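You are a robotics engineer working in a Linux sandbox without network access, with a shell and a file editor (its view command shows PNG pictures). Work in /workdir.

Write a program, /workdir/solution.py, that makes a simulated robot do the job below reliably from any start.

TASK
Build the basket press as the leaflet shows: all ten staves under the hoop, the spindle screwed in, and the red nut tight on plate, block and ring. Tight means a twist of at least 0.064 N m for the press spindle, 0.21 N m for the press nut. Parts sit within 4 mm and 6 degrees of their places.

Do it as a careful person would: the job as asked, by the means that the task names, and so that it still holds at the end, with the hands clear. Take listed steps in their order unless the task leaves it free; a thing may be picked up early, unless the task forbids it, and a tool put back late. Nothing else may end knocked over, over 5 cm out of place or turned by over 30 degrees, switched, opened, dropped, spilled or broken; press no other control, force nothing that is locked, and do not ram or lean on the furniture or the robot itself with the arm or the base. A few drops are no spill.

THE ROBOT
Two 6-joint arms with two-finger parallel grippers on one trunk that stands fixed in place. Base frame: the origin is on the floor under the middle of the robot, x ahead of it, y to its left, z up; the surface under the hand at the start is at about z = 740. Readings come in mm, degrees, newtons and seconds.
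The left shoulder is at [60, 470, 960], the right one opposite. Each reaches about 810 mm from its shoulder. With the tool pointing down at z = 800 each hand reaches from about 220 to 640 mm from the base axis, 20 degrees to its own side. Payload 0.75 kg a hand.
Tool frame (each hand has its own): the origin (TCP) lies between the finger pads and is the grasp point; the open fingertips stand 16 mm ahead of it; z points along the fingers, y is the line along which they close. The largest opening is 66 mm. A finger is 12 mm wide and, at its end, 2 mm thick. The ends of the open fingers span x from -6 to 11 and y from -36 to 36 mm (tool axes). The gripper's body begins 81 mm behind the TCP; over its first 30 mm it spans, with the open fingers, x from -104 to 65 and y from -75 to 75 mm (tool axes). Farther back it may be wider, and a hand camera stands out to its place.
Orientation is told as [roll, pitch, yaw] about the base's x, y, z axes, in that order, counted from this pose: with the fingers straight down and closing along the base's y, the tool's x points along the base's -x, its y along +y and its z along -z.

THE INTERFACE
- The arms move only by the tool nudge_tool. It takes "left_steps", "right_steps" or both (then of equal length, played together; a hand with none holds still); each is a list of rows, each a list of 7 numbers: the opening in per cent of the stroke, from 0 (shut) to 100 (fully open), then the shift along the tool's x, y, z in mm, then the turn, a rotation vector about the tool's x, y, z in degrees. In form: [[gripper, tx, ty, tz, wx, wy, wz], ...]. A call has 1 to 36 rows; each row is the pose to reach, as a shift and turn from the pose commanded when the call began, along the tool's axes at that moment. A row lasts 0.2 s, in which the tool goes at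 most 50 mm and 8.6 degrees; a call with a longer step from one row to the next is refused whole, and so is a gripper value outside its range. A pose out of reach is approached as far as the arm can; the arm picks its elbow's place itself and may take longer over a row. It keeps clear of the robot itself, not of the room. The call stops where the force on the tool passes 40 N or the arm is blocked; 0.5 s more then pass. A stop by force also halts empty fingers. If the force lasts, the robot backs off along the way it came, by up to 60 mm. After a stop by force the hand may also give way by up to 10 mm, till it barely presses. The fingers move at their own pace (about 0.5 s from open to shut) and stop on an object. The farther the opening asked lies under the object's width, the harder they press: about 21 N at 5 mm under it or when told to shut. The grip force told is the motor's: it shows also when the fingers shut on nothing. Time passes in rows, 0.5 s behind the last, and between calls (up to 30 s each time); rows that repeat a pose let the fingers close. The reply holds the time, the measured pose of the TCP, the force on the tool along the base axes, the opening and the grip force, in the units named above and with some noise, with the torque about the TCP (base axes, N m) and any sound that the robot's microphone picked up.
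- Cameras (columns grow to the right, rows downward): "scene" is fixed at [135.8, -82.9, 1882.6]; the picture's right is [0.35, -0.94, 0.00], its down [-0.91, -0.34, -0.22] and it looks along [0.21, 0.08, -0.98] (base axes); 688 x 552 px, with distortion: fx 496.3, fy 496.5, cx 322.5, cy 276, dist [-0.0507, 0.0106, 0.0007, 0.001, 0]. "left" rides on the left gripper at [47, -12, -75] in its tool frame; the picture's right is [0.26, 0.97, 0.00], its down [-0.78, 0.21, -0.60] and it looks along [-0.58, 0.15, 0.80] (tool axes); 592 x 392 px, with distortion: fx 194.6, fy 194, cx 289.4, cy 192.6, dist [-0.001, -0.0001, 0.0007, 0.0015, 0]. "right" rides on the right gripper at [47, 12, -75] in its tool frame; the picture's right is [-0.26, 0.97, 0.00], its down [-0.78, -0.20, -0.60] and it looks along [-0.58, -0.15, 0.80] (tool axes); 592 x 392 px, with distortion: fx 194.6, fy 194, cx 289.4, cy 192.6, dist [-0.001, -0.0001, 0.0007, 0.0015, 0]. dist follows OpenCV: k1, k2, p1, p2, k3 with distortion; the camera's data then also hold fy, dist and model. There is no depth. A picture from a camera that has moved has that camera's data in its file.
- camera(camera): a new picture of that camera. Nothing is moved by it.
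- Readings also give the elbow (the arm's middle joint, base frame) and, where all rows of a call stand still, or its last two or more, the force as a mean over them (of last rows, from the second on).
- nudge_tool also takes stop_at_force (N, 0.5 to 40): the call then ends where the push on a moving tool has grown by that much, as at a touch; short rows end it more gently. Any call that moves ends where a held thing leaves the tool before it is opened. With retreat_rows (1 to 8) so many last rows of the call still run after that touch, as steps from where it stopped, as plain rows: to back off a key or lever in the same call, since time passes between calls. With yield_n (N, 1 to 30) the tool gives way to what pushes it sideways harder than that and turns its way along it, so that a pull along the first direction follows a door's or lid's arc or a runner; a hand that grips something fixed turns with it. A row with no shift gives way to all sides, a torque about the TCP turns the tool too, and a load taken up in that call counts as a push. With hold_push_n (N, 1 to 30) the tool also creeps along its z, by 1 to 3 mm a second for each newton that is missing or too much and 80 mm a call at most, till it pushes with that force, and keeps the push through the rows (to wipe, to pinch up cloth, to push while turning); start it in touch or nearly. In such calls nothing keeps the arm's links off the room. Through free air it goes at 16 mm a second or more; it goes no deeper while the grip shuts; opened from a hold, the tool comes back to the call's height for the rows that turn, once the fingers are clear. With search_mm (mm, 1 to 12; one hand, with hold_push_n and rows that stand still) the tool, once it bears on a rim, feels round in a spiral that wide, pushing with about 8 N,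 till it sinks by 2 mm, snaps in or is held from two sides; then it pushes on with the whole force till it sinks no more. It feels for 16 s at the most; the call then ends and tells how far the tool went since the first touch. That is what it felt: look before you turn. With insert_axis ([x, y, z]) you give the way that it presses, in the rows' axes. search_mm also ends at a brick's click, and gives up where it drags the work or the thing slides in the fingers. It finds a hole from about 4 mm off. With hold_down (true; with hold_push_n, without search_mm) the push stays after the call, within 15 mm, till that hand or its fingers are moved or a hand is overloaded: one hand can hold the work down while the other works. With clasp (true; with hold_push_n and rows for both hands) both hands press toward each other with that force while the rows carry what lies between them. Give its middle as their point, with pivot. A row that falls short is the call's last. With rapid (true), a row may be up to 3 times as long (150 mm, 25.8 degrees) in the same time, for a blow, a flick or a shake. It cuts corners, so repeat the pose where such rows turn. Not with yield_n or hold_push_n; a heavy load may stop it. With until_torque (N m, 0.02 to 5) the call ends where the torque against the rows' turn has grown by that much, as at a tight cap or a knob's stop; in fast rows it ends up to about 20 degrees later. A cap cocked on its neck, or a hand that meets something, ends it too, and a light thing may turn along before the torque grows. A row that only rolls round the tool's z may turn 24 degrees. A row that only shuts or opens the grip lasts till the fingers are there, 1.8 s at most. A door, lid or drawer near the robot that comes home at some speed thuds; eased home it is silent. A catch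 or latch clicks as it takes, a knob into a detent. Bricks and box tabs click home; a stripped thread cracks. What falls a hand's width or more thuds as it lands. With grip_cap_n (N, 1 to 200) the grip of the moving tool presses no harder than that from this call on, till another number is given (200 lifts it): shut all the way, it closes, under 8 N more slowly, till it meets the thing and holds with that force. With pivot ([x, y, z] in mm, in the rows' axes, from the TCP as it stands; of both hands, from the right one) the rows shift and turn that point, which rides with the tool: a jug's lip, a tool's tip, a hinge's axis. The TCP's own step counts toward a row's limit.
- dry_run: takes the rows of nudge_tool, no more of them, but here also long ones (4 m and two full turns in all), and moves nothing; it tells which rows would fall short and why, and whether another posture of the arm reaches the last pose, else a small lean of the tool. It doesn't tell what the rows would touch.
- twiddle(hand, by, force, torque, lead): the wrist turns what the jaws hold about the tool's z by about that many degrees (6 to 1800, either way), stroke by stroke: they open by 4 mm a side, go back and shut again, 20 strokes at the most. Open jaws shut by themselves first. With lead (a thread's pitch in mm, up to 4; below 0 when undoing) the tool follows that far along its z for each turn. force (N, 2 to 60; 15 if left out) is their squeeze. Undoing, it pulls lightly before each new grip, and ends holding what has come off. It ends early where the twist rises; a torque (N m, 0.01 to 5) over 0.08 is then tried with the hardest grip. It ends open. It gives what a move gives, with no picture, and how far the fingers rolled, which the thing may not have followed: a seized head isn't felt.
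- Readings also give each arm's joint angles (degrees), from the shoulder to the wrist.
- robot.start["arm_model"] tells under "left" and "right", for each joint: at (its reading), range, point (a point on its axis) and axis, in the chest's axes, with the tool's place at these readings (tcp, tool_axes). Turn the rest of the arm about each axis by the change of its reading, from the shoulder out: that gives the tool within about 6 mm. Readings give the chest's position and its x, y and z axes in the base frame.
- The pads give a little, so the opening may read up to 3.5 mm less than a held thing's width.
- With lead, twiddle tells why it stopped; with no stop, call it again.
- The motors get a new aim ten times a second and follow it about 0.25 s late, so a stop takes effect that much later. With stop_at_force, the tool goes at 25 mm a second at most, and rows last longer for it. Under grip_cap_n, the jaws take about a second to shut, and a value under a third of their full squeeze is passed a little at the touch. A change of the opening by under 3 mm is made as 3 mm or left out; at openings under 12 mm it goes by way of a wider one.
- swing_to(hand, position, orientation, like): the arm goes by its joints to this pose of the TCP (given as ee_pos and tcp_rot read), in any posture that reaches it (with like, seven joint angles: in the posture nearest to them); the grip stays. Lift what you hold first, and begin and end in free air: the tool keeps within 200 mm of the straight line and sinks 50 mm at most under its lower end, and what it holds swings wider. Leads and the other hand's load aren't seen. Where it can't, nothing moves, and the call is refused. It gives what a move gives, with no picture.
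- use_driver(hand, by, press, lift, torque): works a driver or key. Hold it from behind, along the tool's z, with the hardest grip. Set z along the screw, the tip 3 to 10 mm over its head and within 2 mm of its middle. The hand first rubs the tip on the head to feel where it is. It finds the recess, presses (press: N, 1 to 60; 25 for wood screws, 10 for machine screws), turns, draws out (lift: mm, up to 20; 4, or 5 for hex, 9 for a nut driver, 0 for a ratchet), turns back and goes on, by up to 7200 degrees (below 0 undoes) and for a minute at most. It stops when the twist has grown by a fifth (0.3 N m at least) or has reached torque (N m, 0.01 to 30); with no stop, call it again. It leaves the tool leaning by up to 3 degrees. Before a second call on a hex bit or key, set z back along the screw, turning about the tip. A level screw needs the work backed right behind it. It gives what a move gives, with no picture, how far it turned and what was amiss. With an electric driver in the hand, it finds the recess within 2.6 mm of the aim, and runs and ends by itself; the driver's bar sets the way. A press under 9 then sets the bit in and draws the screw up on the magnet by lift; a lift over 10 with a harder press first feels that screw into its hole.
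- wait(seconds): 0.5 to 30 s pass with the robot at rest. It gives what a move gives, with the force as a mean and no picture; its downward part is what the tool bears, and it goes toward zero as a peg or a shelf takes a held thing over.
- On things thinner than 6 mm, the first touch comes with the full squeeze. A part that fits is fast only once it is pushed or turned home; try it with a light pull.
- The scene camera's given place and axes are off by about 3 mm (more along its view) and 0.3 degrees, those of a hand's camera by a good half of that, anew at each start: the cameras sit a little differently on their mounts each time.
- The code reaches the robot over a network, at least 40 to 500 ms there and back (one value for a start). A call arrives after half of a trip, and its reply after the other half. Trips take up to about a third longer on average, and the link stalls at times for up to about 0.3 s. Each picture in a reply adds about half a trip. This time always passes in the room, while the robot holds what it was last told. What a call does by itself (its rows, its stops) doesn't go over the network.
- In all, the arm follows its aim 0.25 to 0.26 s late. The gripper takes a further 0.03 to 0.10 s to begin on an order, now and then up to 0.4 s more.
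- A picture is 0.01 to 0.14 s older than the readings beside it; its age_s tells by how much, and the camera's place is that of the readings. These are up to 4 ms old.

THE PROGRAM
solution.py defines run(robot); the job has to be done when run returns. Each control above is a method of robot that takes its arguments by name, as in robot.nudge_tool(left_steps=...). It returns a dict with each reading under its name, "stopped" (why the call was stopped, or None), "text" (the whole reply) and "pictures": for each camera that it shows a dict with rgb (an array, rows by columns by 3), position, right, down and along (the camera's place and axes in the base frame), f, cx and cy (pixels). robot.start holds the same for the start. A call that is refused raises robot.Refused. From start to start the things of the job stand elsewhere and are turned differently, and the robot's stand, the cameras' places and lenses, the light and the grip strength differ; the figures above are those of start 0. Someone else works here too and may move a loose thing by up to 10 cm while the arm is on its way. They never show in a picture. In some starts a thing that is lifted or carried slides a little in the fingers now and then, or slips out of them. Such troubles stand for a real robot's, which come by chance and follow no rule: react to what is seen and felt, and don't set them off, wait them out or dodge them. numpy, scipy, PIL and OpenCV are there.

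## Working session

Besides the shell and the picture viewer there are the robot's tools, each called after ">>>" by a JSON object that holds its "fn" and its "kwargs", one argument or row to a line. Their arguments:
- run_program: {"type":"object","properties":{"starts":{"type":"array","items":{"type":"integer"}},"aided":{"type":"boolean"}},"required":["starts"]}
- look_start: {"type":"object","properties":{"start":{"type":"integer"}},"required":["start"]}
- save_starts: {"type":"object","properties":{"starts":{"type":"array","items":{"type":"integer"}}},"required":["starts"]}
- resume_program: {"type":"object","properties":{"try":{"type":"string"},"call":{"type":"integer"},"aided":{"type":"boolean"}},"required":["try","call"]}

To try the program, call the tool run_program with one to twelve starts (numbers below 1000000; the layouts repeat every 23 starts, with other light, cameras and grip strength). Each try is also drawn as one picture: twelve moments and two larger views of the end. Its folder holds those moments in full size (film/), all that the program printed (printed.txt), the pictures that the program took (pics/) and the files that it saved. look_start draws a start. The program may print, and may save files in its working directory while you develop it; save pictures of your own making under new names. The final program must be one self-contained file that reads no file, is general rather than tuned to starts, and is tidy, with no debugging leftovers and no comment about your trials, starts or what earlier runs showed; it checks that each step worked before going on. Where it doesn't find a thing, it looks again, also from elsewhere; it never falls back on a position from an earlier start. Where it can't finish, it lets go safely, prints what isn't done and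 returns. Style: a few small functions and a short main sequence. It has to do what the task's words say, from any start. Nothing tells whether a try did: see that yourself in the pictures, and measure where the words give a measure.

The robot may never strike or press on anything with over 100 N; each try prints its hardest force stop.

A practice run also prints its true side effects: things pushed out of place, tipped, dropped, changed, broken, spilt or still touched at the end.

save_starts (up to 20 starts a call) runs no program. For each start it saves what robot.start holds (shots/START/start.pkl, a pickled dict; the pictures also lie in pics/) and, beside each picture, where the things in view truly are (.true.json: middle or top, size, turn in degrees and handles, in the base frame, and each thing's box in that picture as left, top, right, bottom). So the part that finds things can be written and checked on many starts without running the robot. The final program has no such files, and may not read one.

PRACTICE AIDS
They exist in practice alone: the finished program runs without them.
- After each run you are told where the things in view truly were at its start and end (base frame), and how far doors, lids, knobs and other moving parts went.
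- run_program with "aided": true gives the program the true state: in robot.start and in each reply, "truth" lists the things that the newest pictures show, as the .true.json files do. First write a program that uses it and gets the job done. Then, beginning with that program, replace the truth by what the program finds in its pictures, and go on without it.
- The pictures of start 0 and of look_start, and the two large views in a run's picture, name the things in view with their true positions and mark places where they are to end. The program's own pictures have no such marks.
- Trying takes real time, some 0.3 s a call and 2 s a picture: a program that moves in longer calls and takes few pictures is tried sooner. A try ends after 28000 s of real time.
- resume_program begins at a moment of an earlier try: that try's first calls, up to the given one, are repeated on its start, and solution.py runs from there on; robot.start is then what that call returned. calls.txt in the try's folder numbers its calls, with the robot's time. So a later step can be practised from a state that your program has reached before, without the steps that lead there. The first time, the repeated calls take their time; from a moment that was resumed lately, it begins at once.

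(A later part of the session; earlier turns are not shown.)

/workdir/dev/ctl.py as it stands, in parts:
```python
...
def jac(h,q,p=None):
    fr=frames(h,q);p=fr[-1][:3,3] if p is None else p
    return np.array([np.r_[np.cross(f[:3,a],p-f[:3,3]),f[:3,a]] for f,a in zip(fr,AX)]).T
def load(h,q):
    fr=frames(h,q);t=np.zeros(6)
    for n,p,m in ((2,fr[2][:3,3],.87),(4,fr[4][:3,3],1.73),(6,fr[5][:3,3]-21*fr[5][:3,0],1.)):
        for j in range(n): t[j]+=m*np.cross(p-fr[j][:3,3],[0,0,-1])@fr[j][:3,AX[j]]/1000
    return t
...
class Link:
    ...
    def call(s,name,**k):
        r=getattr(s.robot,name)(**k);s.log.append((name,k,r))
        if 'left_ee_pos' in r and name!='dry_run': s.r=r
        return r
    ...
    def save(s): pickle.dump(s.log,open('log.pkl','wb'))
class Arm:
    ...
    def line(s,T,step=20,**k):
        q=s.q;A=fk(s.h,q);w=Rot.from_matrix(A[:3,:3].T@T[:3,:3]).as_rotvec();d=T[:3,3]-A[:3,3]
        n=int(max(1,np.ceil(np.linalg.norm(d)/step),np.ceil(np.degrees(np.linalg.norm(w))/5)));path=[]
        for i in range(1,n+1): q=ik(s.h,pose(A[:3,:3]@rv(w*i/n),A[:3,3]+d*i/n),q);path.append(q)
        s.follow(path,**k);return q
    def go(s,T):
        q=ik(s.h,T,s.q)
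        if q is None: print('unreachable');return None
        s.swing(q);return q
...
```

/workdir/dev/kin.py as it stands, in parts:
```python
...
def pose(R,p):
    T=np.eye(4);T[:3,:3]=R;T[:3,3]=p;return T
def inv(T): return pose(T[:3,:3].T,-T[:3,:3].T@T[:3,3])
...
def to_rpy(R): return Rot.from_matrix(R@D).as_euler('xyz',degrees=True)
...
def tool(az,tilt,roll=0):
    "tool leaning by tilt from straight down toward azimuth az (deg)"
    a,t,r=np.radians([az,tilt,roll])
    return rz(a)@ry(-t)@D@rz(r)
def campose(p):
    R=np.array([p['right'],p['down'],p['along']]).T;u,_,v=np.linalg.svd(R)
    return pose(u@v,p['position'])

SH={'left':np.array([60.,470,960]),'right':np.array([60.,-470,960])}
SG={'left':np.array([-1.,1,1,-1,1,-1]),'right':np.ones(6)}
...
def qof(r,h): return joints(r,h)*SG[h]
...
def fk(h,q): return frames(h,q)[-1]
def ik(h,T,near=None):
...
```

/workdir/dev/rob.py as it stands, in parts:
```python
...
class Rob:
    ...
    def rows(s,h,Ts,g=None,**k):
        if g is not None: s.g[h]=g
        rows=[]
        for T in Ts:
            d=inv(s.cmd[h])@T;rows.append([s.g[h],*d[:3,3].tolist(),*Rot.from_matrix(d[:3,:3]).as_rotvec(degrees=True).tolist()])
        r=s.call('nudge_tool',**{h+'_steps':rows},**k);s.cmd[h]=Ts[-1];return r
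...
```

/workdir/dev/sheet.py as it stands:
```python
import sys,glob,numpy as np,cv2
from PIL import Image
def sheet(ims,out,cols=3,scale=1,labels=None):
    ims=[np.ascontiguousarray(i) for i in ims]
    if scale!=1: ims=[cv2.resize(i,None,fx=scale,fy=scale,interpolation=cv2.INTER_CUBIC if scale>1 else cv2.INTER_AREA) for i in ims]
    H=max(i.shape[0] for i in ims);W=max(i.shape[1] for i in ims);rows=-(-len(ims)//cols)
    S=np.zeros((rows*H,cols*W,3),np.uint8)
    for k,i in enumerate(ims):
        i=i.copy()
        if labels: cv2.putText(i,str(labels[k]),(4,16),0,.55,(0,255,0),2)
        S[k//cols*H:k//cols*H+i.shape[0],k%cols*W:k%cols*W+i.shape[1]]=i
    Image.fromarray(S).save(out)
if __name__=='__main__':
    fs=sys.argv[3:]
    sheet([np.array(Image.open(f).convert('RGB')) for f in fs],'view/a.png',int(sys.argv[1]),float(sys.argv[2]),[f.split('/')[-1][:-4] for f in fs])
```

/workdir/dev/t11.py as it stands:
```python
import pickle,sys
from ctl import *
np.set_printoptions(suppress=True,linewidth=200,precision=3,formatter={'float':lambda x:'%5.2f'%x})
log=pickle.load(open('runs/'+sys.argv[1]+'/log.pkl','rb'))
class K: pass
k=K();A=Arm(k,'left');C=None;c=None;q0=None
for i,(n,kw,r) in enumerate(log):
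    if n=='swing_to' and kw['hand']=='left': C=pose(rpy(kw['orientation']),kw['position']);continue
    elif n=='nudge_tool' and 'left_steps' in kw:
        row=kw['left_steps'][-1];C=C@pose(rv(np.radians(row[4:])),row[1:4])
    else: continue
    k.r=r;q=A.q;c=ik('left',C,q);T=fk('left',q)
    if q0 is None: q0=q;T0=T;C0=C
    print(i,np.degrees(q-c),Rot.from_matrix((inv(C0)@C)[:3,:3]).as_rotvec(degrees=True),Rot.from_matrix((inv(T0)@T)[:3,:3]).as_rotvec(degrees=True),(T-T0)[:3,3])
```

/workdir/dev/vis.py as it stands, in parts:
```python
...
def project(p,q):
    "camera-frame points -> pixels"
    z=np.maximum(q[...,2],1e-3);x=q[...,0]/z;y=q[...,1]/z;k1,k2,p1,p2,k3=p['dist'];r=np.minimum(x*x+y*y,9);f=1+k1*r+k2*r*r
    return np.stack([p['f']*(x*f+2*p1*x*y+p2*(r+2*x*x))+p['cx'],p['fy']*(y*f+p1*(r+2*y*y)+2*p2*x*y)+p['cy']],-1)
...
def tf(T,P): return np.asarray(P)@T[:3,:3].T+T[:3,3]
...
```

```bash
cd /workdir && python3 dev/t11.py 012_start0
```

```text
3 [-0.20  0.34  0.29  0.09 -0.22 -0.65] [ 0.00  0.00  0.00] [ 0.00  0.00  0.00] [ 0.00  0.00  0.00]
4 [-0.19  0.25  0.22  0.12  0.21 -0.42] [ 0.00  0.00  0.00] [-0.02  0.28  0.24] [-0.49  0.67  0.40]
5 [-0.13  0.35  0.31 -0.40 -0.23  0.16] [ 0.00  0.00  0.00] [ 0.19  0.04  0.34] [-0.05  0.08 -0.37]
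6 [-0.10  0.37  0.42 -0.19 -0.30  0.18] [ 0.00  0.00  0.00] [ 0.07  0.09  0.52] [ 0.20  0.68 -1.28]
7 [-0.01  0.31  0.40 -0.37 -0.31  0.07] [ 0.00  0.00  0.00] [ 0.09  0.00  0.19] [ 0.75  1.19 -0.41]
8 [-0.44  0.01  0.53  0.71  0.03 -1.26] [ 0.00  0.00  0.00] [-0.15  0.17  0.08] [-2.21 -0.22  1.18]
9 [ 0.01  0.44  0.02 -0.19 -0.02  0.07] [ 0.00 -0.00  0.12] [-0.02  0.04  0.45] [ 1.64  1.23  0.32]
10 [-0.16  0.23  0.61  0.25 -0.42 -0.35] [ 0.00 -0.00  0.24] [-0.11  0.03  0.65] [-0.03  1.08 -0.79]
11 [-0.30  0.26  0.60  0.40 -0.44 -0.60] [ 0.00 -0.00  0.36] [-0.09  0.02  0.75] [-0.80 -0.00 -0.98]
12 [-0.13  0.46 -0.20 -0.17  0.26  0.01] [ 0.00  0.00  0.48] [ 0.08  0.12  0.86] [ 0.71 -0.09  1.03]
13 [-0.24  0.46  0.17  0.40 -0.14 -0.53] [ 0.00  0.00  0.60] [-0.13  0.09  1.01] [ 0.26 -0.06 -0.69]
14 [-0.28  0.59 -0.37  0.37  0.22 -0.68] [-0.00  0.00  0.72] [-0.09  0.05  0.98] [ 0.78 -1.10  0.91]
15 [-0.14  0.26  0.49  0.10 -0.00 -0.28] [ 0.00 -0.00  0.84] [-0.05  0.35  1.17] [-0.51  1.35 -1.21]
16 [-0.36  0.28  0.60  0.14  0.09 -0.47] [-0.00 -0.00  0.96] [ 0.09  0.56  1.28] [-2.54 -0.10 -2.49]
17 [-0.22  0.26  0.29  0.42 -0.21 -0.40] [-0.00 -0.00  1.08] [-0.15 -0.05  1.62] [ 0.18  0.32  0.80]
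18 [ 0.08  0.39 -0.16 -0.09  0.23  0.07] [-0.00 -0.00  1.20] [-0.12  0.07  1.57] [ 2.29  1.93  1.58]
19 [-0.09  0.45  0.09 -0.06 -0.11 -0.02] [-0.00 -0.00  1.32] [-0.00  0.05  1.74] [ 0.97  0.50 -0.20]
20 [-0.10  0.20  0.73  0.24 -0.59 -0.54] [-0.00 -0.00  1.44] [-0.15 -0.05  1.60] [ 0.38  1.59 -0.98]
21 [-0.04  0.15  0.48 -0.18 -0.04 -0.38] [ 0.00  0.00  1.56] [ 0.02  0.20  1.49] [ 0.00  1.82  0.12]
22 [-0.19  0.39  0.18 -0.27 -0.03  0.10] [ 0.00 -0.00  1.68] [ 0.17  0.15  2.11] [-0.36 -0.27 -0.38]
23 [-0.10  0.45  0.18 -0.00 -0.11 -0.12] [ 0.00 -0.00  1.80] [-0.03  0.12  2.18] [ 0.75  0.71 -0.81]
24 [-0.25  0.25  0.59 -0.07 -0.34 -0.40] [ 0.00  0.00  1.92] [ 0.12  0.10  2.07] [-1.19 -0.12 -1.08]
25 [-0.20  0.14  0.61  0.22 -0.41 -0.27] [ 0.00  0.00  2.04] [-0.07 -0.06  2.53] [-0.37  0.69  0.30]
26 [-0.16  0.52 -0.33  0.23  0.27 -0.50] [ 0.00  0.00  2.16] [-0.10  0.05  2.40] [ 1.29 -0.10  1.40]
27 [-0.13  0.41  0.32 -0.10 -0.31 -0.23] [-0.00 -0.00  2.28] [ 0.05  0.03  2.48] [ 0.39  0.34 -0.97]
28 [-0.00  0.36  0.53 -0.42 -0.02  0.36] [-0.00 -0.00  2.40] [ 0.13  0.47  2.83] [-0.16  1.94 -2.67]
29 [-0.37  0.43  0.02  0.59 -0.11 -0.68] [ 0.00 -0.00  2.52] [-0.14 -0.06  3.03] [-0.11 -1.20  0.61]
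30 [-0.12  0.70 -0.28  0.22  0.18 -0.06] [ 0.00 -0.00  2.64] [-0.12  0.21  3.28] [ 1.59  0.20 -0.96]
31 [-0.11  0.31  0.54 -0.28 -0.32  0.06] [ 0.00  0.12  0.00] [ 0.12  0.27  0.33] [-0.30  0.73 -1.50]
32 [-0.16  0.48  0.01  0.32 -0.14 -0.71] [-0.00  0.24 -0.00] [-0.15  0.20  0.10] [ 1.22  0.20  0.22]
33 [-0.23  0.46  0.13  0.53 -0.27 -0.81] [-0.00  0.36 -0.00] [-0.21  0.28  0.23] [ 0.85 -0.06 -0.08]
34 [-0.17  0.74 -0.71 -0.18  0.52 -0.42] [ 0.00  0.48 -0.00] [ 0.11  0.62 -0.03] [ 1.32 -1.25  1.11]
35 [-0.27  0.53  0.24  0.03  0.08 -0.49] [ 0.00  0.60 -0.00] [ 0.07  1.05  0.15] [-1.01 -0.35 -2.66]
36 [-0.20  0.17  0.79 -0.00 -0.30 -0.23] [-0.00  0.72 -0.00] [ 0.04  0.99  0.33] [-1.30  0.98 -1.79]
37 [-0.13 -0.12  1.03  0.14 -0.53 -0.20] [ 0.00  0.84 -0.00] [-0.08  0.82  0.44] [-0.86  1.97  0.31]
38 [ 0.04  0.46  0.08 -0.78 -0.06  0.41] [ 0.00  0.96 -0.00] [ 0.28  1.04  0.15] [ 1.03  0.67 -0.27]
39 [-0.14  0.32  0.21  0.11  0.05 -0.31] [-0.00  1.08 -0.00] [-0.07  1.26  0.31] [ 0.18  0.82  0.10]
40 [-0.05  0.32  0.48 -0.50 -0.47  0.36] [ 0.00  1.20 -0.00] [ 0.20  1.13  0.40] [ 0.34  0.51 -0.69]
41 [-0.39  0.28  0.54  0.50 -0.26 -0.93] [ 0.00  1.32 -0.00] [-0.10  1.48  0.19] [-1.47 -0.54 -1.21]
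42 [-0.27  0.48 -0.22  0.41  0.09 -0.54] [ 0.00  1.44 -0.00] [-0.14  1.39  0.42] [ 0.70 -0.80  1.42]
43 [-0.10  0.33  0.44  0.02 -0.22 -0.29] [ 0.00  1.56 -0.00] [-0.05  1.71  0.23] [ 0.30  1.16 -1.08]
44 [-0.08  0.31  0.23 -0.06 -0.21  0.01] [ 0.00  1.68 -0.00] [-0.02  1.61  0.44] [ 0.89  0.78  0.70]
45 [-0.24  0.49  0.13  0.23 -0.24 -0.70] [-0.00  1.80 -0.00] [-0.07  1.77  0.09] [ 0.41 -0.52 -0.51]
46 [-0.14  0.43 -0.02 -0.07  0.20 -0.42] [ 0.00  1.92 -0.00] [ 0.02  2.13  0.04] [ 0.35  0.29  0.22]
47 [-0.18  0.25  0.31 -0.18 -0.11 -0.01] [-0.00  2.04 -0.00] [ 0.11  2.10  0.39] [-0.40  0.07  0.49]
48 [-0.37  0.54 -0.12  0.53 -0.04 -0.73] [ 0.00  2.16  0.00] [-0.15  2.13  0.40] [ 0.10 -1.52  0.33]
49 [-0.16  0.38  0.18 -0.09 -0.02 -0.42] [-0.00  2.28 -0.00] [ 0.04  2.43  0.04] [ 0.05  0.21 -0.27]
50 [-0.28  0.24  0.31  0.05  0.05 -0.50] [ 0.00  2.40 -0.00] [ 0.05  2.61  0.17] [-1.18 -0.23  0.22]
51 [-0.22  0.49  0.13 -0.18  0.22 -0.03] [ 0.00  2.52 -0.00] [ 0.14  2.97  0.40] [-0.83 -0.17 -1.69]
52 [-0.24  0.23  0.52  0.13 -0.19 -0.49] [ 0.00  2.64 -0.00] [-0.03  2.80  0.22] [-0.89  0.29 -0.58]
53 [-0.12  0.28  0.40 -0.30 -0.31  0.40] [ 0.12 -0.00 -0.00] [ 0.25 -0.03  0.65] [ 0.04  0.38  0.01]
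54 [-0.14  0.27  0.62  0.03 -0.31 -0.19] [ 0.24 -0.00 -0.00] [ 0.23  0.19  0.37] [-0.39  1.10 -1.59]
55 [-0.26  0.62 -0.28  0.22  0.18 -0.61] [ 0.36 -0.00  0.00] [ 0.34  0.13  0.19] [ 0.56 -1.04  0.01]
56 [-0.09  0.57 -0.27  0.13  0.09 -0.20] [ 0.48 -0.00 -0.00] [ 0.38 -0.01  0.40] [ 1.82  0.20  0.81]
57 [-0.07  0.43  0.11 -0.36 -0.13  0.22] [ 0.60  0.00  0.00] [ 0.73  0.01  0.38] [ 0.79  0.25  0.01]
58 [ 0.00  0.47 -0.22 -0.69  0.25  0.42] [ 0.72 -0.00  0.00] [ 0.98  0.09  0.26] [ 1.14  0.24  1.21]
59 [-0.27  0.25  0.20 -0.07 -0.02  0.04] [ 0.84 -0.00 -0.00] [ 0.97  0.04  0.59] [-0.83 -0.66  1.08]
60 [-0.05  0.17  0.26 -0.17  0.07 -0.06] [ 0.96 -0.00  0.00] [ 0.99  0.10  0.26] [ 0.32  1.36  1.42]
61 [-0.10  0.32  0.38  0.12 -0.19  0.03] [ 1.08 -0.00 -0.00] [ 0.99  0.12  0.62] [ 0.48  1.22 -0.69]
62 [-0.15  0.27  0.21  0.03 -0.08  0.13] [ 1.20 -0.00 -0.00] [ 1.19 -0.00  0.69] [ 0.28  0.44  1.02]
63 [ 0.08 -0.08  1.04 -0.47 -0.56  0.45] [ 1.32 -0.00 -0.00] [ 1.37 -0.01  0.41] [ 0.03  2.99 -0.10]
64 [-0.06  0.08  0.93 -0.26 -0.75  0.20] [ 1.44  0.00 -0.00] [ 1.47 -0.14  0.43] [-0.09  1.55 -0.64]
65 [-0.10  0.36  0.38 -0.34 -0.36  0.23] [ 1.56 -0.00 -0.00] [ 1.69 -0.02  0.42] [ 0.31  0.35 -0.69]
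66 [-0.10  0.38  0.07 -0.07 -0.02  0.01] [ 1.68 -0.00 -0.00] [ 1.69  0.03  0.45] [ 0.81  0.49  0.65]
67 [-0.18  0.15  0.54  0.15 -0.23 -0.57] [ 1.80 -0.00 -0.00] [ 1.74  0.08  0.10] [-0.45  0.90  0.21]
68 [-0.03  0.27  0.44 -0.45 -0.13  0.24] [ 1.92 -0.00 -0.00] [ 2.06  0.18  0.30] [ 0.10  1.27 -0.63]
69 [-0.09  0.43 -0.02 -0.38  0.13 -0.06] [ 2.04  0.00 -0.00] [ 2.21  0.14  0.11] [ 0.51  0.16  0.43]
70 [ 0.05  0.63 -0.11 -0.36 -0.08  0.36] [ 2.16  0.00  0.00] [ 2.20  0.03  0.44] [ 2.22  0.87 -0.67]
71 [-0.07  0.57 -0.03 -0.29 -0.02  0.04] [ 2.28  0.00 -0.00] [ 2.38  0.13  0.27] [ 1.06  0.21 -0.75]
72 [ 0.13  0.44  0.01 -0.47 -0.01  0.47] [ 2.40  0.00  0.00] [ 2.45  0.03  0.39] [ 2.24  1.88  0.44]
73 [ 0.08  0.46  0.08 -0.77 -0.03  0.68] [ 2.52 -0.00 -0.00] [ 2.76  0.08  0.39] [ 1.35  1.06 -0.18]
74 [-0.14  0.51 -0.29 -0.08  0.26 -0.01] [ 2.64 -0.00  0.00] [ 2.71  0.10  0.46] [ 0.91 -0.31  1.11]
```

```bash
cd /workdir && cat > dev/ctl2.py <<'E'
from ctl import *
def sag(h,q):
    mid=np.radians(load(h,q)*[0,.79,.52,4.3,3.3,8])
    return mid,np.radians([.16,.27,.38,.18,.3,.18])+[0,.5*abs(mid[1]),0,0,0,0]
class Arm2(Arm):
    def send(s,Ts,**k):
        q0=s.q;c0=s.c
        for i in range(0,len(Ts),36):
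            A=inv(s.C);rows=[]
            for T in Ts[i:i+36]:
                d=A@T;rows.append([s.g,*d[:3,3].tolist(),*Rot.from_matrix(d[:3,:3]).as_rotvec(degrees=True).round(6).tolist()]);s.c=ik(s.h,T,s.c)
            r=s.link.call('nudge_tool',**{s.h+'_steps':rows},**k);s.C=T
            if r['stopped']: print('STOPPED',r['stopped'])
        return r
    def swing(s,q):
        mid,band=sag(s.h,q);d=np.sign(q-s.q);s.c=q-mid+d*band;s.C=T=fk(s.h,s.c)
        s.link.call('swing_to',hand=s.h,position=T[:3,3].tolist(),orientation=to_rpy(T[:3,:3]).tolist(),like=np.insert(np.degrees(s.c*SG[s.h]),2,0).tolist())
        s.u=np.clip(s.c+mid-s.q,-band,band)
    def follow(s,path):
        prev=q0=s.q;Ts=[];u=s.u
        for q in path:
            mid,band=sag(s.h,q);d=q-prev;u=np.clip(u+10*d,-band,band);Ts.append(fk(s.h,q-mid+u));prev=q
        s.send(Ts);s.u=np.where(np.abs(s.q-q0)>.008,u,np.clip(s.c+mid-s.q,-band,band))
    def slide(s,point,goals,wz=.3,gain=1.):
        q0=s.q;P=fk(s.h,q0)[:3]@np.r_[point,1];J=jac(s.h,q0,P)[:3];A=np.linalg.inv(jac(s.h,s.c))[:,:3];band=sag(s.h,q0)[1]
        u=s.u;Ts=[];C=s.C;c0=s.c;rng=np.random.default_rng(0);dq=np.zeros(6)
        for g in goals:
            want=(g-P)*gain-J@dq;best=want.copy()
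            for spread in (6,3,1.5,.7,.3,.1):
                X=np.r_[[best,0*best],best+rng.normal(size=(300,3))*spread];v=X@A.T+u;move=v-np.clip(v,-band,band)
                cost=(((move@J.T-want)*[1,1,wz])**2).sum(1)+.002*((X-want)**2).sum(1);i=cost.argmin();best=X[i]
            dq+=move[i];u=np.clip(v[i],-band,band);C=pose(C[:3,:3],C[:3,3]+best);Ts.append(C)
        s.send(Ts);real=s.q-q0
        s.u=np.clip(s.u+s.c-c0-real,-band,band)
        s.u=np.where((np.abs(real)>.0015)&(real*(s.c-c0)>0),np.sign(real)*band,s.u)
        return fk(s.h,s.q)[:3]@np.r_[point,1]-goals[-1]
    def grip(s,mm,rows=4,**k):
        s.g=float(np.clip(mm/.66,0,100));return s.send([s.C]*rows,**k)
E
cat > solution.py <<'E'
import sys;sys.path.insert(0,'/workdir/dev')
from ctl2 import *
np.set_printoptions(suppress=True,linewidth=200,formatter={'float':lambda x:'%5.2f'%x})
def run(robot):
    b=Link(robot);L=Arm2(b,'left');R=Arm2(b,'right');rng=np.random.default_rng(0);f=open('o.txt','w')
    R.go(pose(tool(0,0),[330,-330,1050]))
    for az,tilt,p in ((-40,45,[600,20,930]),(-10,50,[600,50,930]),(-80,50,[560,-20,930]),(-40,25,[500,60,930]),(-40,60,[640,-60,930]),(0,0,[400,150,940]),(-110,50,[520,20,930]),(20,40,[520,100,930])):
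        T=pose(tool(az,tilt),p);up=pose(np.eye(3),[0,0,50])@T
        if L.go(up) is None or ik('left',T) is None: continue
        L.line(T,10);pt=T[:3,:3].T@[0,0,-90];g=np.array(p)+[0,0,-90.]
        print('coarse',az,tilt,np.degrees(L.q).round(),fk('left',L.q)[:3]@np.r_[pt,1]-g,file=f)
        g+=rng.normal(size=3)*[2,2,0]
        for i in range(4):
            g[2]-=2;P=fk('left',L.q)[:3]@np.r_[pt,1];print('  fine',L.slide(pt,[(P+g)/2,g]),L.u/sag('left',L.q)[1],file=f)
        for i in range(2):
            print('  down',L.slide(pt,[g-[0,0,2*k] for k in (1,2,3)],wz=.5),file=f);g[2]-=6
        print('  rot',Rot.from_matrix(fk('left',L.q)[:3,:3]@T[:3,:3].T).as_rotvec(degrees=True),file=f)
        L.line(up)
    b.save();f.close()
E
```

```text
(no output)
```

>>> {"fn": "run_program", "kwargs": {
  "starts": [0]
}}

```text
start 0: the program ran to its end; ended at 78 s after 55 calls; force stops 0; side effects: none; picture: runs/013_start0/film.png
truly, at the start (base frame, mm): oak stave middle [404.0, 340.0, 800.0], turned -91.0 degrees; oak stave middle [404.0, 298.0, 800.0], turned -91.0 degrees; oak stave middle [403.0, 256.0, 800.0], turned -91.0 degrees; oak stave middle [403.0, 214.0, 800.0], turned -91.0 degrees; oak stave middle [402.0, 172.0, 800.0], turned -91.0 degrees; oak stave middle [484.0, 340.0, 800.0], turned -91.0 degrees; oak stave middle [484.0, 298.0, 800.0], turned -91.0 degrees; oak stave middle [483.0, 256.0, 800.0], turned -91.0 degrees; oak stave middle [483.0, 214.0, 800.0], turned -91.0 degrees; oak stave middle [482.0, 172.0, 800.0], turned -91.0 degrees; basket hoop middle [598.0, -126.0, 749.0], turned -75.0 degrees; press plate middle [739.0, -366.0, 784.0], turned -80.0 degrees; pressure block middle [306.0, -347.0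, 751.0], turned -99.0 degrees; thrust ring middle [333.0, -151.0, 745.0], turned -152.0 degrees; press spindle middle [482.0, -315.0, 819.0], turned -93.0 degrees; press nut middle [407.0, 50.0, 753.0], turned 139.0 degrees
truly, at the end (base frame, mm): oak stave middle [404.0, 340.0, 800.0], turned -91.0 degrees; oak stave middle [404.0, 298.0, 800.0], turned -91.0 degrees; oak stave middle [403.0, 256.0, 800.0], turned -91.0 degrees; oak stave middle [403.0, 214.0, 800.0], turned -91.0 degrees; oak stave middle [402.0, 172.0, 800.0], turned -91.0 degrees; oak stave middle [484.0, 340.0, 800.0], turned -91.0 degrees; oak stave middle [484.0, 298.0, 800.0], turned -91.0 degrees; oak stave middle [483.0, 256.0, 800.0], turned -91.0 degrees; oak stave middle [483.0, 214.0, 800.0], turned -91.0 degrees; oak stave middle [482.0, 172.0, 800.0], turned -91.0 degrees; basket hoop middle [598.0, -126.0, 749.0], turned -75.0 degrees; press plate middle [739.0, -366.0, 784.0], turned -80.0 degrees; pressure block middle [306.0, -347.0, 751.0], turned -99.0 degrees; thrust ring middle [333.0, -151.0, 745.0], turned -152.0 degrees; press spindle middle [482.0, -315.0, 819.0], turned -93.0 degrees; press nut middle [407.0, 50.0, 753.0], turned 139.0 degrees
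unreachable
unreachable
```

```bash
cd /workdir && cat runs/013_start0/o.txt
```

```text
coarse -40 45 [-40.00 49.00 49.00 -1.00 37.00  1.00] [ 0.43 -0.81  0.84]
  fine [-0.20  0.64 -1.60] [ 0.86  0.93  1.00 -1.00 -1.00  1.00]
  fine [-0.47  1.07 -0.07] [ 0.84  1.00 -1.00 -0.73  1.00  0.65]
  fine [ 0.63  0.42 -0.60] [-1.00  1.00 -1.00  1.00  0.59 -1.00]
  fine [ 0.58 -0.96 -0.27] [-1.00  0.49  1.00  1.00 -1.00 -1.00]
  down [-0.28 -0.00 -0.49]
  down [-0.41  0.29 -0.89]
  rot [ 0.20  0.38 -0.03]
coarse -10 50 [-45.00 47.00 55.00 42.00 42.00 -58.00] [ 0.26 -0.31  0.61]
  fine [ 0.62  0.88 -1.49] [ 0.04  1.00 -1.00 -1.00  1.00  1.00]
  fine [-0.32 -0.68 -0.28] [-1.00  1.00 -0.10  1.00  0.72 -1.00]
  fine [ 0.00 -0.81 -0.28] [-0.04  1.00  1.00  1.00 -1.00 -1.00]
  fine [-0.51  0.12 -0.77] [-0.97  0.99  1.00  1.00 -1.00 -1.00]
  down [ 1.59  0.95  3.80]
  down [-0.84 -0.53  1.33]
  rot [ 0.37  0.19 -0.01]
coarse -80 50 [-36.00 57.00 36.00 -41.00 55.00 59.00] [ 0.97 -0.12  1.31]
  fine [-0.06  0.85 -3.40] [ 1.00  1.00  1.00 -1.00 -1.00  1.00]
  fine [-0.92 -0.27 -1.72] [-1.00  1.00 -1.00  1.00  0.74 -1.00]
  fine [-0.52 -0.10  1.23] [ 1.00  1.00 -1.00  0.86  1.00  1.00]
  fine [-0.27 -0.63 -1.31] [-0.76  1.00  0.85 -0.39 -1.00  1.00]
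  down [ 0.83 -0.66  1.28]
  down [ 0.49 -0.15 -0.00]
  rot [ 0.17  0.14 -0.27]
coarse -40 25 [-43.00 36.00 66.00  2.00 54.00 -4.00] [ 1.13 -0.32  0.03]
  fine [-0.10  0.89 -1.50] [-1.00  0.56  1.00  1.00 -0.92 -1.00]
  fine [-0.54 -0.44  0.20] [-1.00  0.80  1.00  1.00 -1.00 -1.00]
  fine [ 0.04 -0.22  0.41] [ 1.00  0.89  1.00  0.16 -1.00  1.00]
  fine [ 1.27 -0.28  1.60] [ 0.28  1.00  0.28  0.20 -1.00  0.55]
  down [-0.07  0.93  0.22]
  down [ 1.29 -0.55  1.11]
  rot [ 0.10 -0.12 -0.05]
coarse 0 0 [-43.00 24.00 80.00 -0.00 76.00 -43.00] [ 0.20 -0.26 -0.30]
  fine [ 0.44 -0.26 -1.26] [-1.00  0.27  1.00  0.86 -0.43 -1.00]
  fine [-0.42  0.21 -0.70] [-0.92  0.42  1.00  0.91 -1.00 -1.00]
  fine [ 0.06 -0.18  1.10] [-0.07  1.00  0.10  0.90 -1.00 -0.23]
  fine [ 0.35 -0.38  0.28] [-0.14  1.00 -1.00  0.87 -0.84 -0.28]
  down [ 2.28 -0.81  2.12]
  down [ 2.03 -1.85  2.09]
  rot [ 0.02  0.02  0.00]
coarse 20 40 [-51.00 41.00 62.00 41.00 68.00 -83.00] [ 0.27 -0.28  0.23]
  fine [ 0.21  2.18  0.34] [-1.00  0.45  1.00  0.53  1.00 -1.00]
  fine [-0.83 -0.96  0.32] [-1.00  1.00 -1.00 -0.10  1.00  1.00]
  fine [ 0.84  0.29  0.32] [ 1.00  1.00 -1.00 -0.34 -0.20  1.00]
  fine [ 0.21 -1.09  1.03] [-1.00  0.74  1.00  0.90 -1.00 -1.00]
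  down [ 0.74 -1.02  1.35]
  down [ 1.81 -2.13  3.19]
  rot [ 0.29  0.16 -0.31]
```

```bash
cd /workdir && cat dev/tab.py | head -20; python3 dev/tab.py | head -24; cat shots/0/pics/000_scene.true.json 2>/dev/null | head -c 700 || ls shots/0/pics
```

```text
import json,numpy as np
for s in range(24):
    T={};st={}
    for c in ['scene','left','right']:
        for t in json.load(open(f'shots/{s}/pics/000_{c}.true.json'))['things']:
            if t['name']=='oak stave': st[tuple(t['centre'])]=t
            else: T[t['name']]=t
    P=np.array(list(st))
    print(s,'rack',len(P),P.mean(0)[:2].round(),list(st.values())[0]['yaw'],' '.join(f"{k.split()[-1]}({v['centre'][0]:.0f},{v['centre'][1]:.0f})" for k,v in sorted(T.items())), 'nutyaw',T.get('press nut',{}).get('yaw'))
    extra=set(k for v in list(T.values())+list(st.values()) for k in v)-{'name','centre','size','yaw','tilt','foot_top_z','box'}
    if extra: print(extra)
0 rack 10 [443. 256.] -91.0 hoop(598,-126) nut(407,50) plate(739,-366) spindle(482,-315) block(306,-347) ring(333,-151) nutyaw 139.0
1 rack 10 [538. 333.] -60.0 hoop(346,71) nut(361,287) plate(565,-136) spindle(474,-316) block(615,-381) ring(394,-144) nutyaw 163.0
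2 rack 10 [546. 284.] -89.0 hoop(454,-169) nut(361,90) plate(629,-130) spindle(580,-358) block(697,-254) ring(368,-310) nutyaw 173.0
3 rack 10 [556. 261.] -98.0 hoop(366,-120) nut(410,58) plate(562,-127) spindle(558,-245) block(711,-264) ring(491,-375) nutyaw 139.0
4 rack 10 [453. 358.] -88.0 hoop(481,-135) nut(347,102) plate(627,-36) spindle(567,-308) block(459,-299) ring(373,-147) nutyaw -96.0
5 rack 10 [553. 251.] -82.0 hoop(370,-87) nut(714,250) plate(667,-125) spindle(567,-266) block(433,-253) ring(415,-359) nutyaw -60.0
6 rack 10 [584. 326.] -112.0 hoop(363,8) nut(412,213) plate(583,-101) spindle(579,-318) block(434,-311) ring(526,-234) nutyaw -21.0
7 rack 10 [536. 320.] -88.0 hoop(348,-131) nut(347,124) plate(587,-79) spindle(640,-307) block(498,-213) ring(314,-265) nutyaw -109.0
8 rack 10 [545. 186.] -83.0 hoop(394,-242) nut(376,-96) plate(569,-210) spindle(558,-356) block(738,-337) ring(430,-423) nutyaw 8.0
9 rack 10 [584. 323.] -100.0 hoop(317,-43) nut(318,161) plate(577,-118) spindle(682,-234) block(632,-424) ring(525,-259) nutyaw -3.0
10 rack 10 [538. 364.] -104.0 hoop(433,-112) nut(308,137) plate(603,-6) spindle(525,-250) block(630,-131) ring(620,-286) nutyaw -170.0
11 rack 10 [566. 194.] -92.0 hoop(320,-204) nut(406,108) plate(625,-204) spindle(642,-415) block(468,-286) ring(520,-404) nutyaw -10.0
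12 rack 10 [526. 245.] -89.0 hoop(320,-114) nut(368,256) plate(552,-146) spindle(447,-354) block(688,-343) ring(541,-275) nutyaw 110.0
13 rack 10 [572. 302.] -97.0 hoop(396,-144) nut(402,143) plate(587,-142) spindle(514,-343) block(730,-329) ring(409,-326) nutyaw -129.0
14 rack 10 [591. 299.] -80.0 hoop(514,-168) nut(342,221) plate(374,71) spindle(540,-315) block(712,-236) ring(399,-296) nutyaw 178.0
15 rack 10 [582. 164.] -116.0 hoop(395,-466) nut(338,134) plate(372,-26) spindle(589,-408) block(617,-263) ring(539,-328) nutyaw -27.0
16 rack 10 [580. 215.] -84.0 hoop(349,-101) nut(311,94) plate(594,-206) spindle(590,-391) block(392,-308) ring(691,-361) nutyaw -74.0
17 rack 10 [570. 302.] -71.0 hoop(332,24) nut(276,287) plate(533,-107) spindle(593,-274) block(697,-230) ring(385,-218) nutyaw 157.0
18 rack 10 [532. 285.] -109.0 hoop(471,-174) nut(369,7) plate(628,-88) spindle(549,-338) block(651,-329) ring(386,-343) nutyaw 180.0
19 rack 10 [500. 321.] -96.0 hoop(369,-122) nut(377,52) plate(617,-148) spindle(449,-339) block(583,-320) ring(302,-289) nutyaw 19.0
20 rack 10 [544. 336.] -112.0 hoop(396,-4) nut(362,165) plate(536,-55) spindle(464,-188) block(474,-302) ring(388,-274) nutyaw -104.0
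21 rack 10 [442.  54.] -124.0 hoop(318,-372) nut(329,-166) plate(555,-364) spindle(592,-533) block(764,-398) ring(468,-471) nutyaw -36.0
22 rack 10 [564. 312.] -86.0 hoop(466,-164) nut(401,31) plate(645,-46) spindle(644,-189) block(320,-302) ring(533,-416) nutyaw -59.0
23 rack 10 [443. 256.] -91.0 hoop(598,-126) nut(407,50) plate(739,-366) spindle(482,-315) block(306,-347) ring(333,-151) nutyaw 139.0
{"time_s": 0.0, "things": [{"name": "oak stave", "centre": [404.0, 340.0, 800.0], "size": [28.0, 10.0, 100.0], "yaw": -91.0, "tilt": 0, "foot_top_z": [750.0, 850.0], "box": [177, 199, 199, 219]}, {"name": "oak stave", "centre": [404.0, 298.0, 800.0], "size": [28.0, 10.0, 100.0], "yaw": -91.0, "tilt": 0, "foot_top_z": [750.0, 850.0], "box": [195, 205, 215, 225]}, {"name": "oak stave", "centre": [403.0, 256.0, 800.0], "size": [28.0, 10.0, 100.0], "yaw": -91.0, "tilt": 0, "foot_top_z": [750.0, 850.0], "box": [212, 212, 231, 231]}, {"name": "oak stave", "centre": [403.0, 214.0, 800.0], "size": [28.0, 10.0, 100.0], "yaw": -91.0, "tilt": 0, "foot_top_z": [750.0, 850.0], "box": [229, 218, 248, 237]
```

```bash
cd /workdir && cat > dev/mont2.py <<'E'
import sys,pickle
from vis import *
from sheet import sheet
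ims=[];lab=[];err=[]
for s in range(int(sys.argv[1]),int(sys.argv[2])):
    r=pickle.load(open(f'shots/{s}/start.pkl','rb'));p=r['pictures']['scene']
    for h in SH: err.append(np.abs(fk(h,qof(r,h))[:3,3]-r[h+'_ee_pos']).max())
    X,Y=np.meshgrid(np.arange(1000,150,-2.6),np.arange(900,-650,-2.6),indexing='ij')
    uv=project(p,tf(inv(campose(p)),np.stack([X,Y,0*X+745],-1))).astype(np.float32)
    im=cv2.remap(p['rgb'],uv[...,0],uv[...,1],cv2.INTER_CUBIC)
    for y in (470,0,-470): im[::4,int((900-y)/2.6)]=(0,255,255)
    im[int(250/2.6),::4]=(0,255,255)
    ims.append(im);lab.append(s)
print(max(err));sheet(ims,'view/a.png',3,1,lab)
E
python3 dev/mont2.py 0 15; cp view/a.png view/a1.png; python3 dev/mont2.py 15 23
```

```text
0.6480196014729245
0.5638994990661104
```

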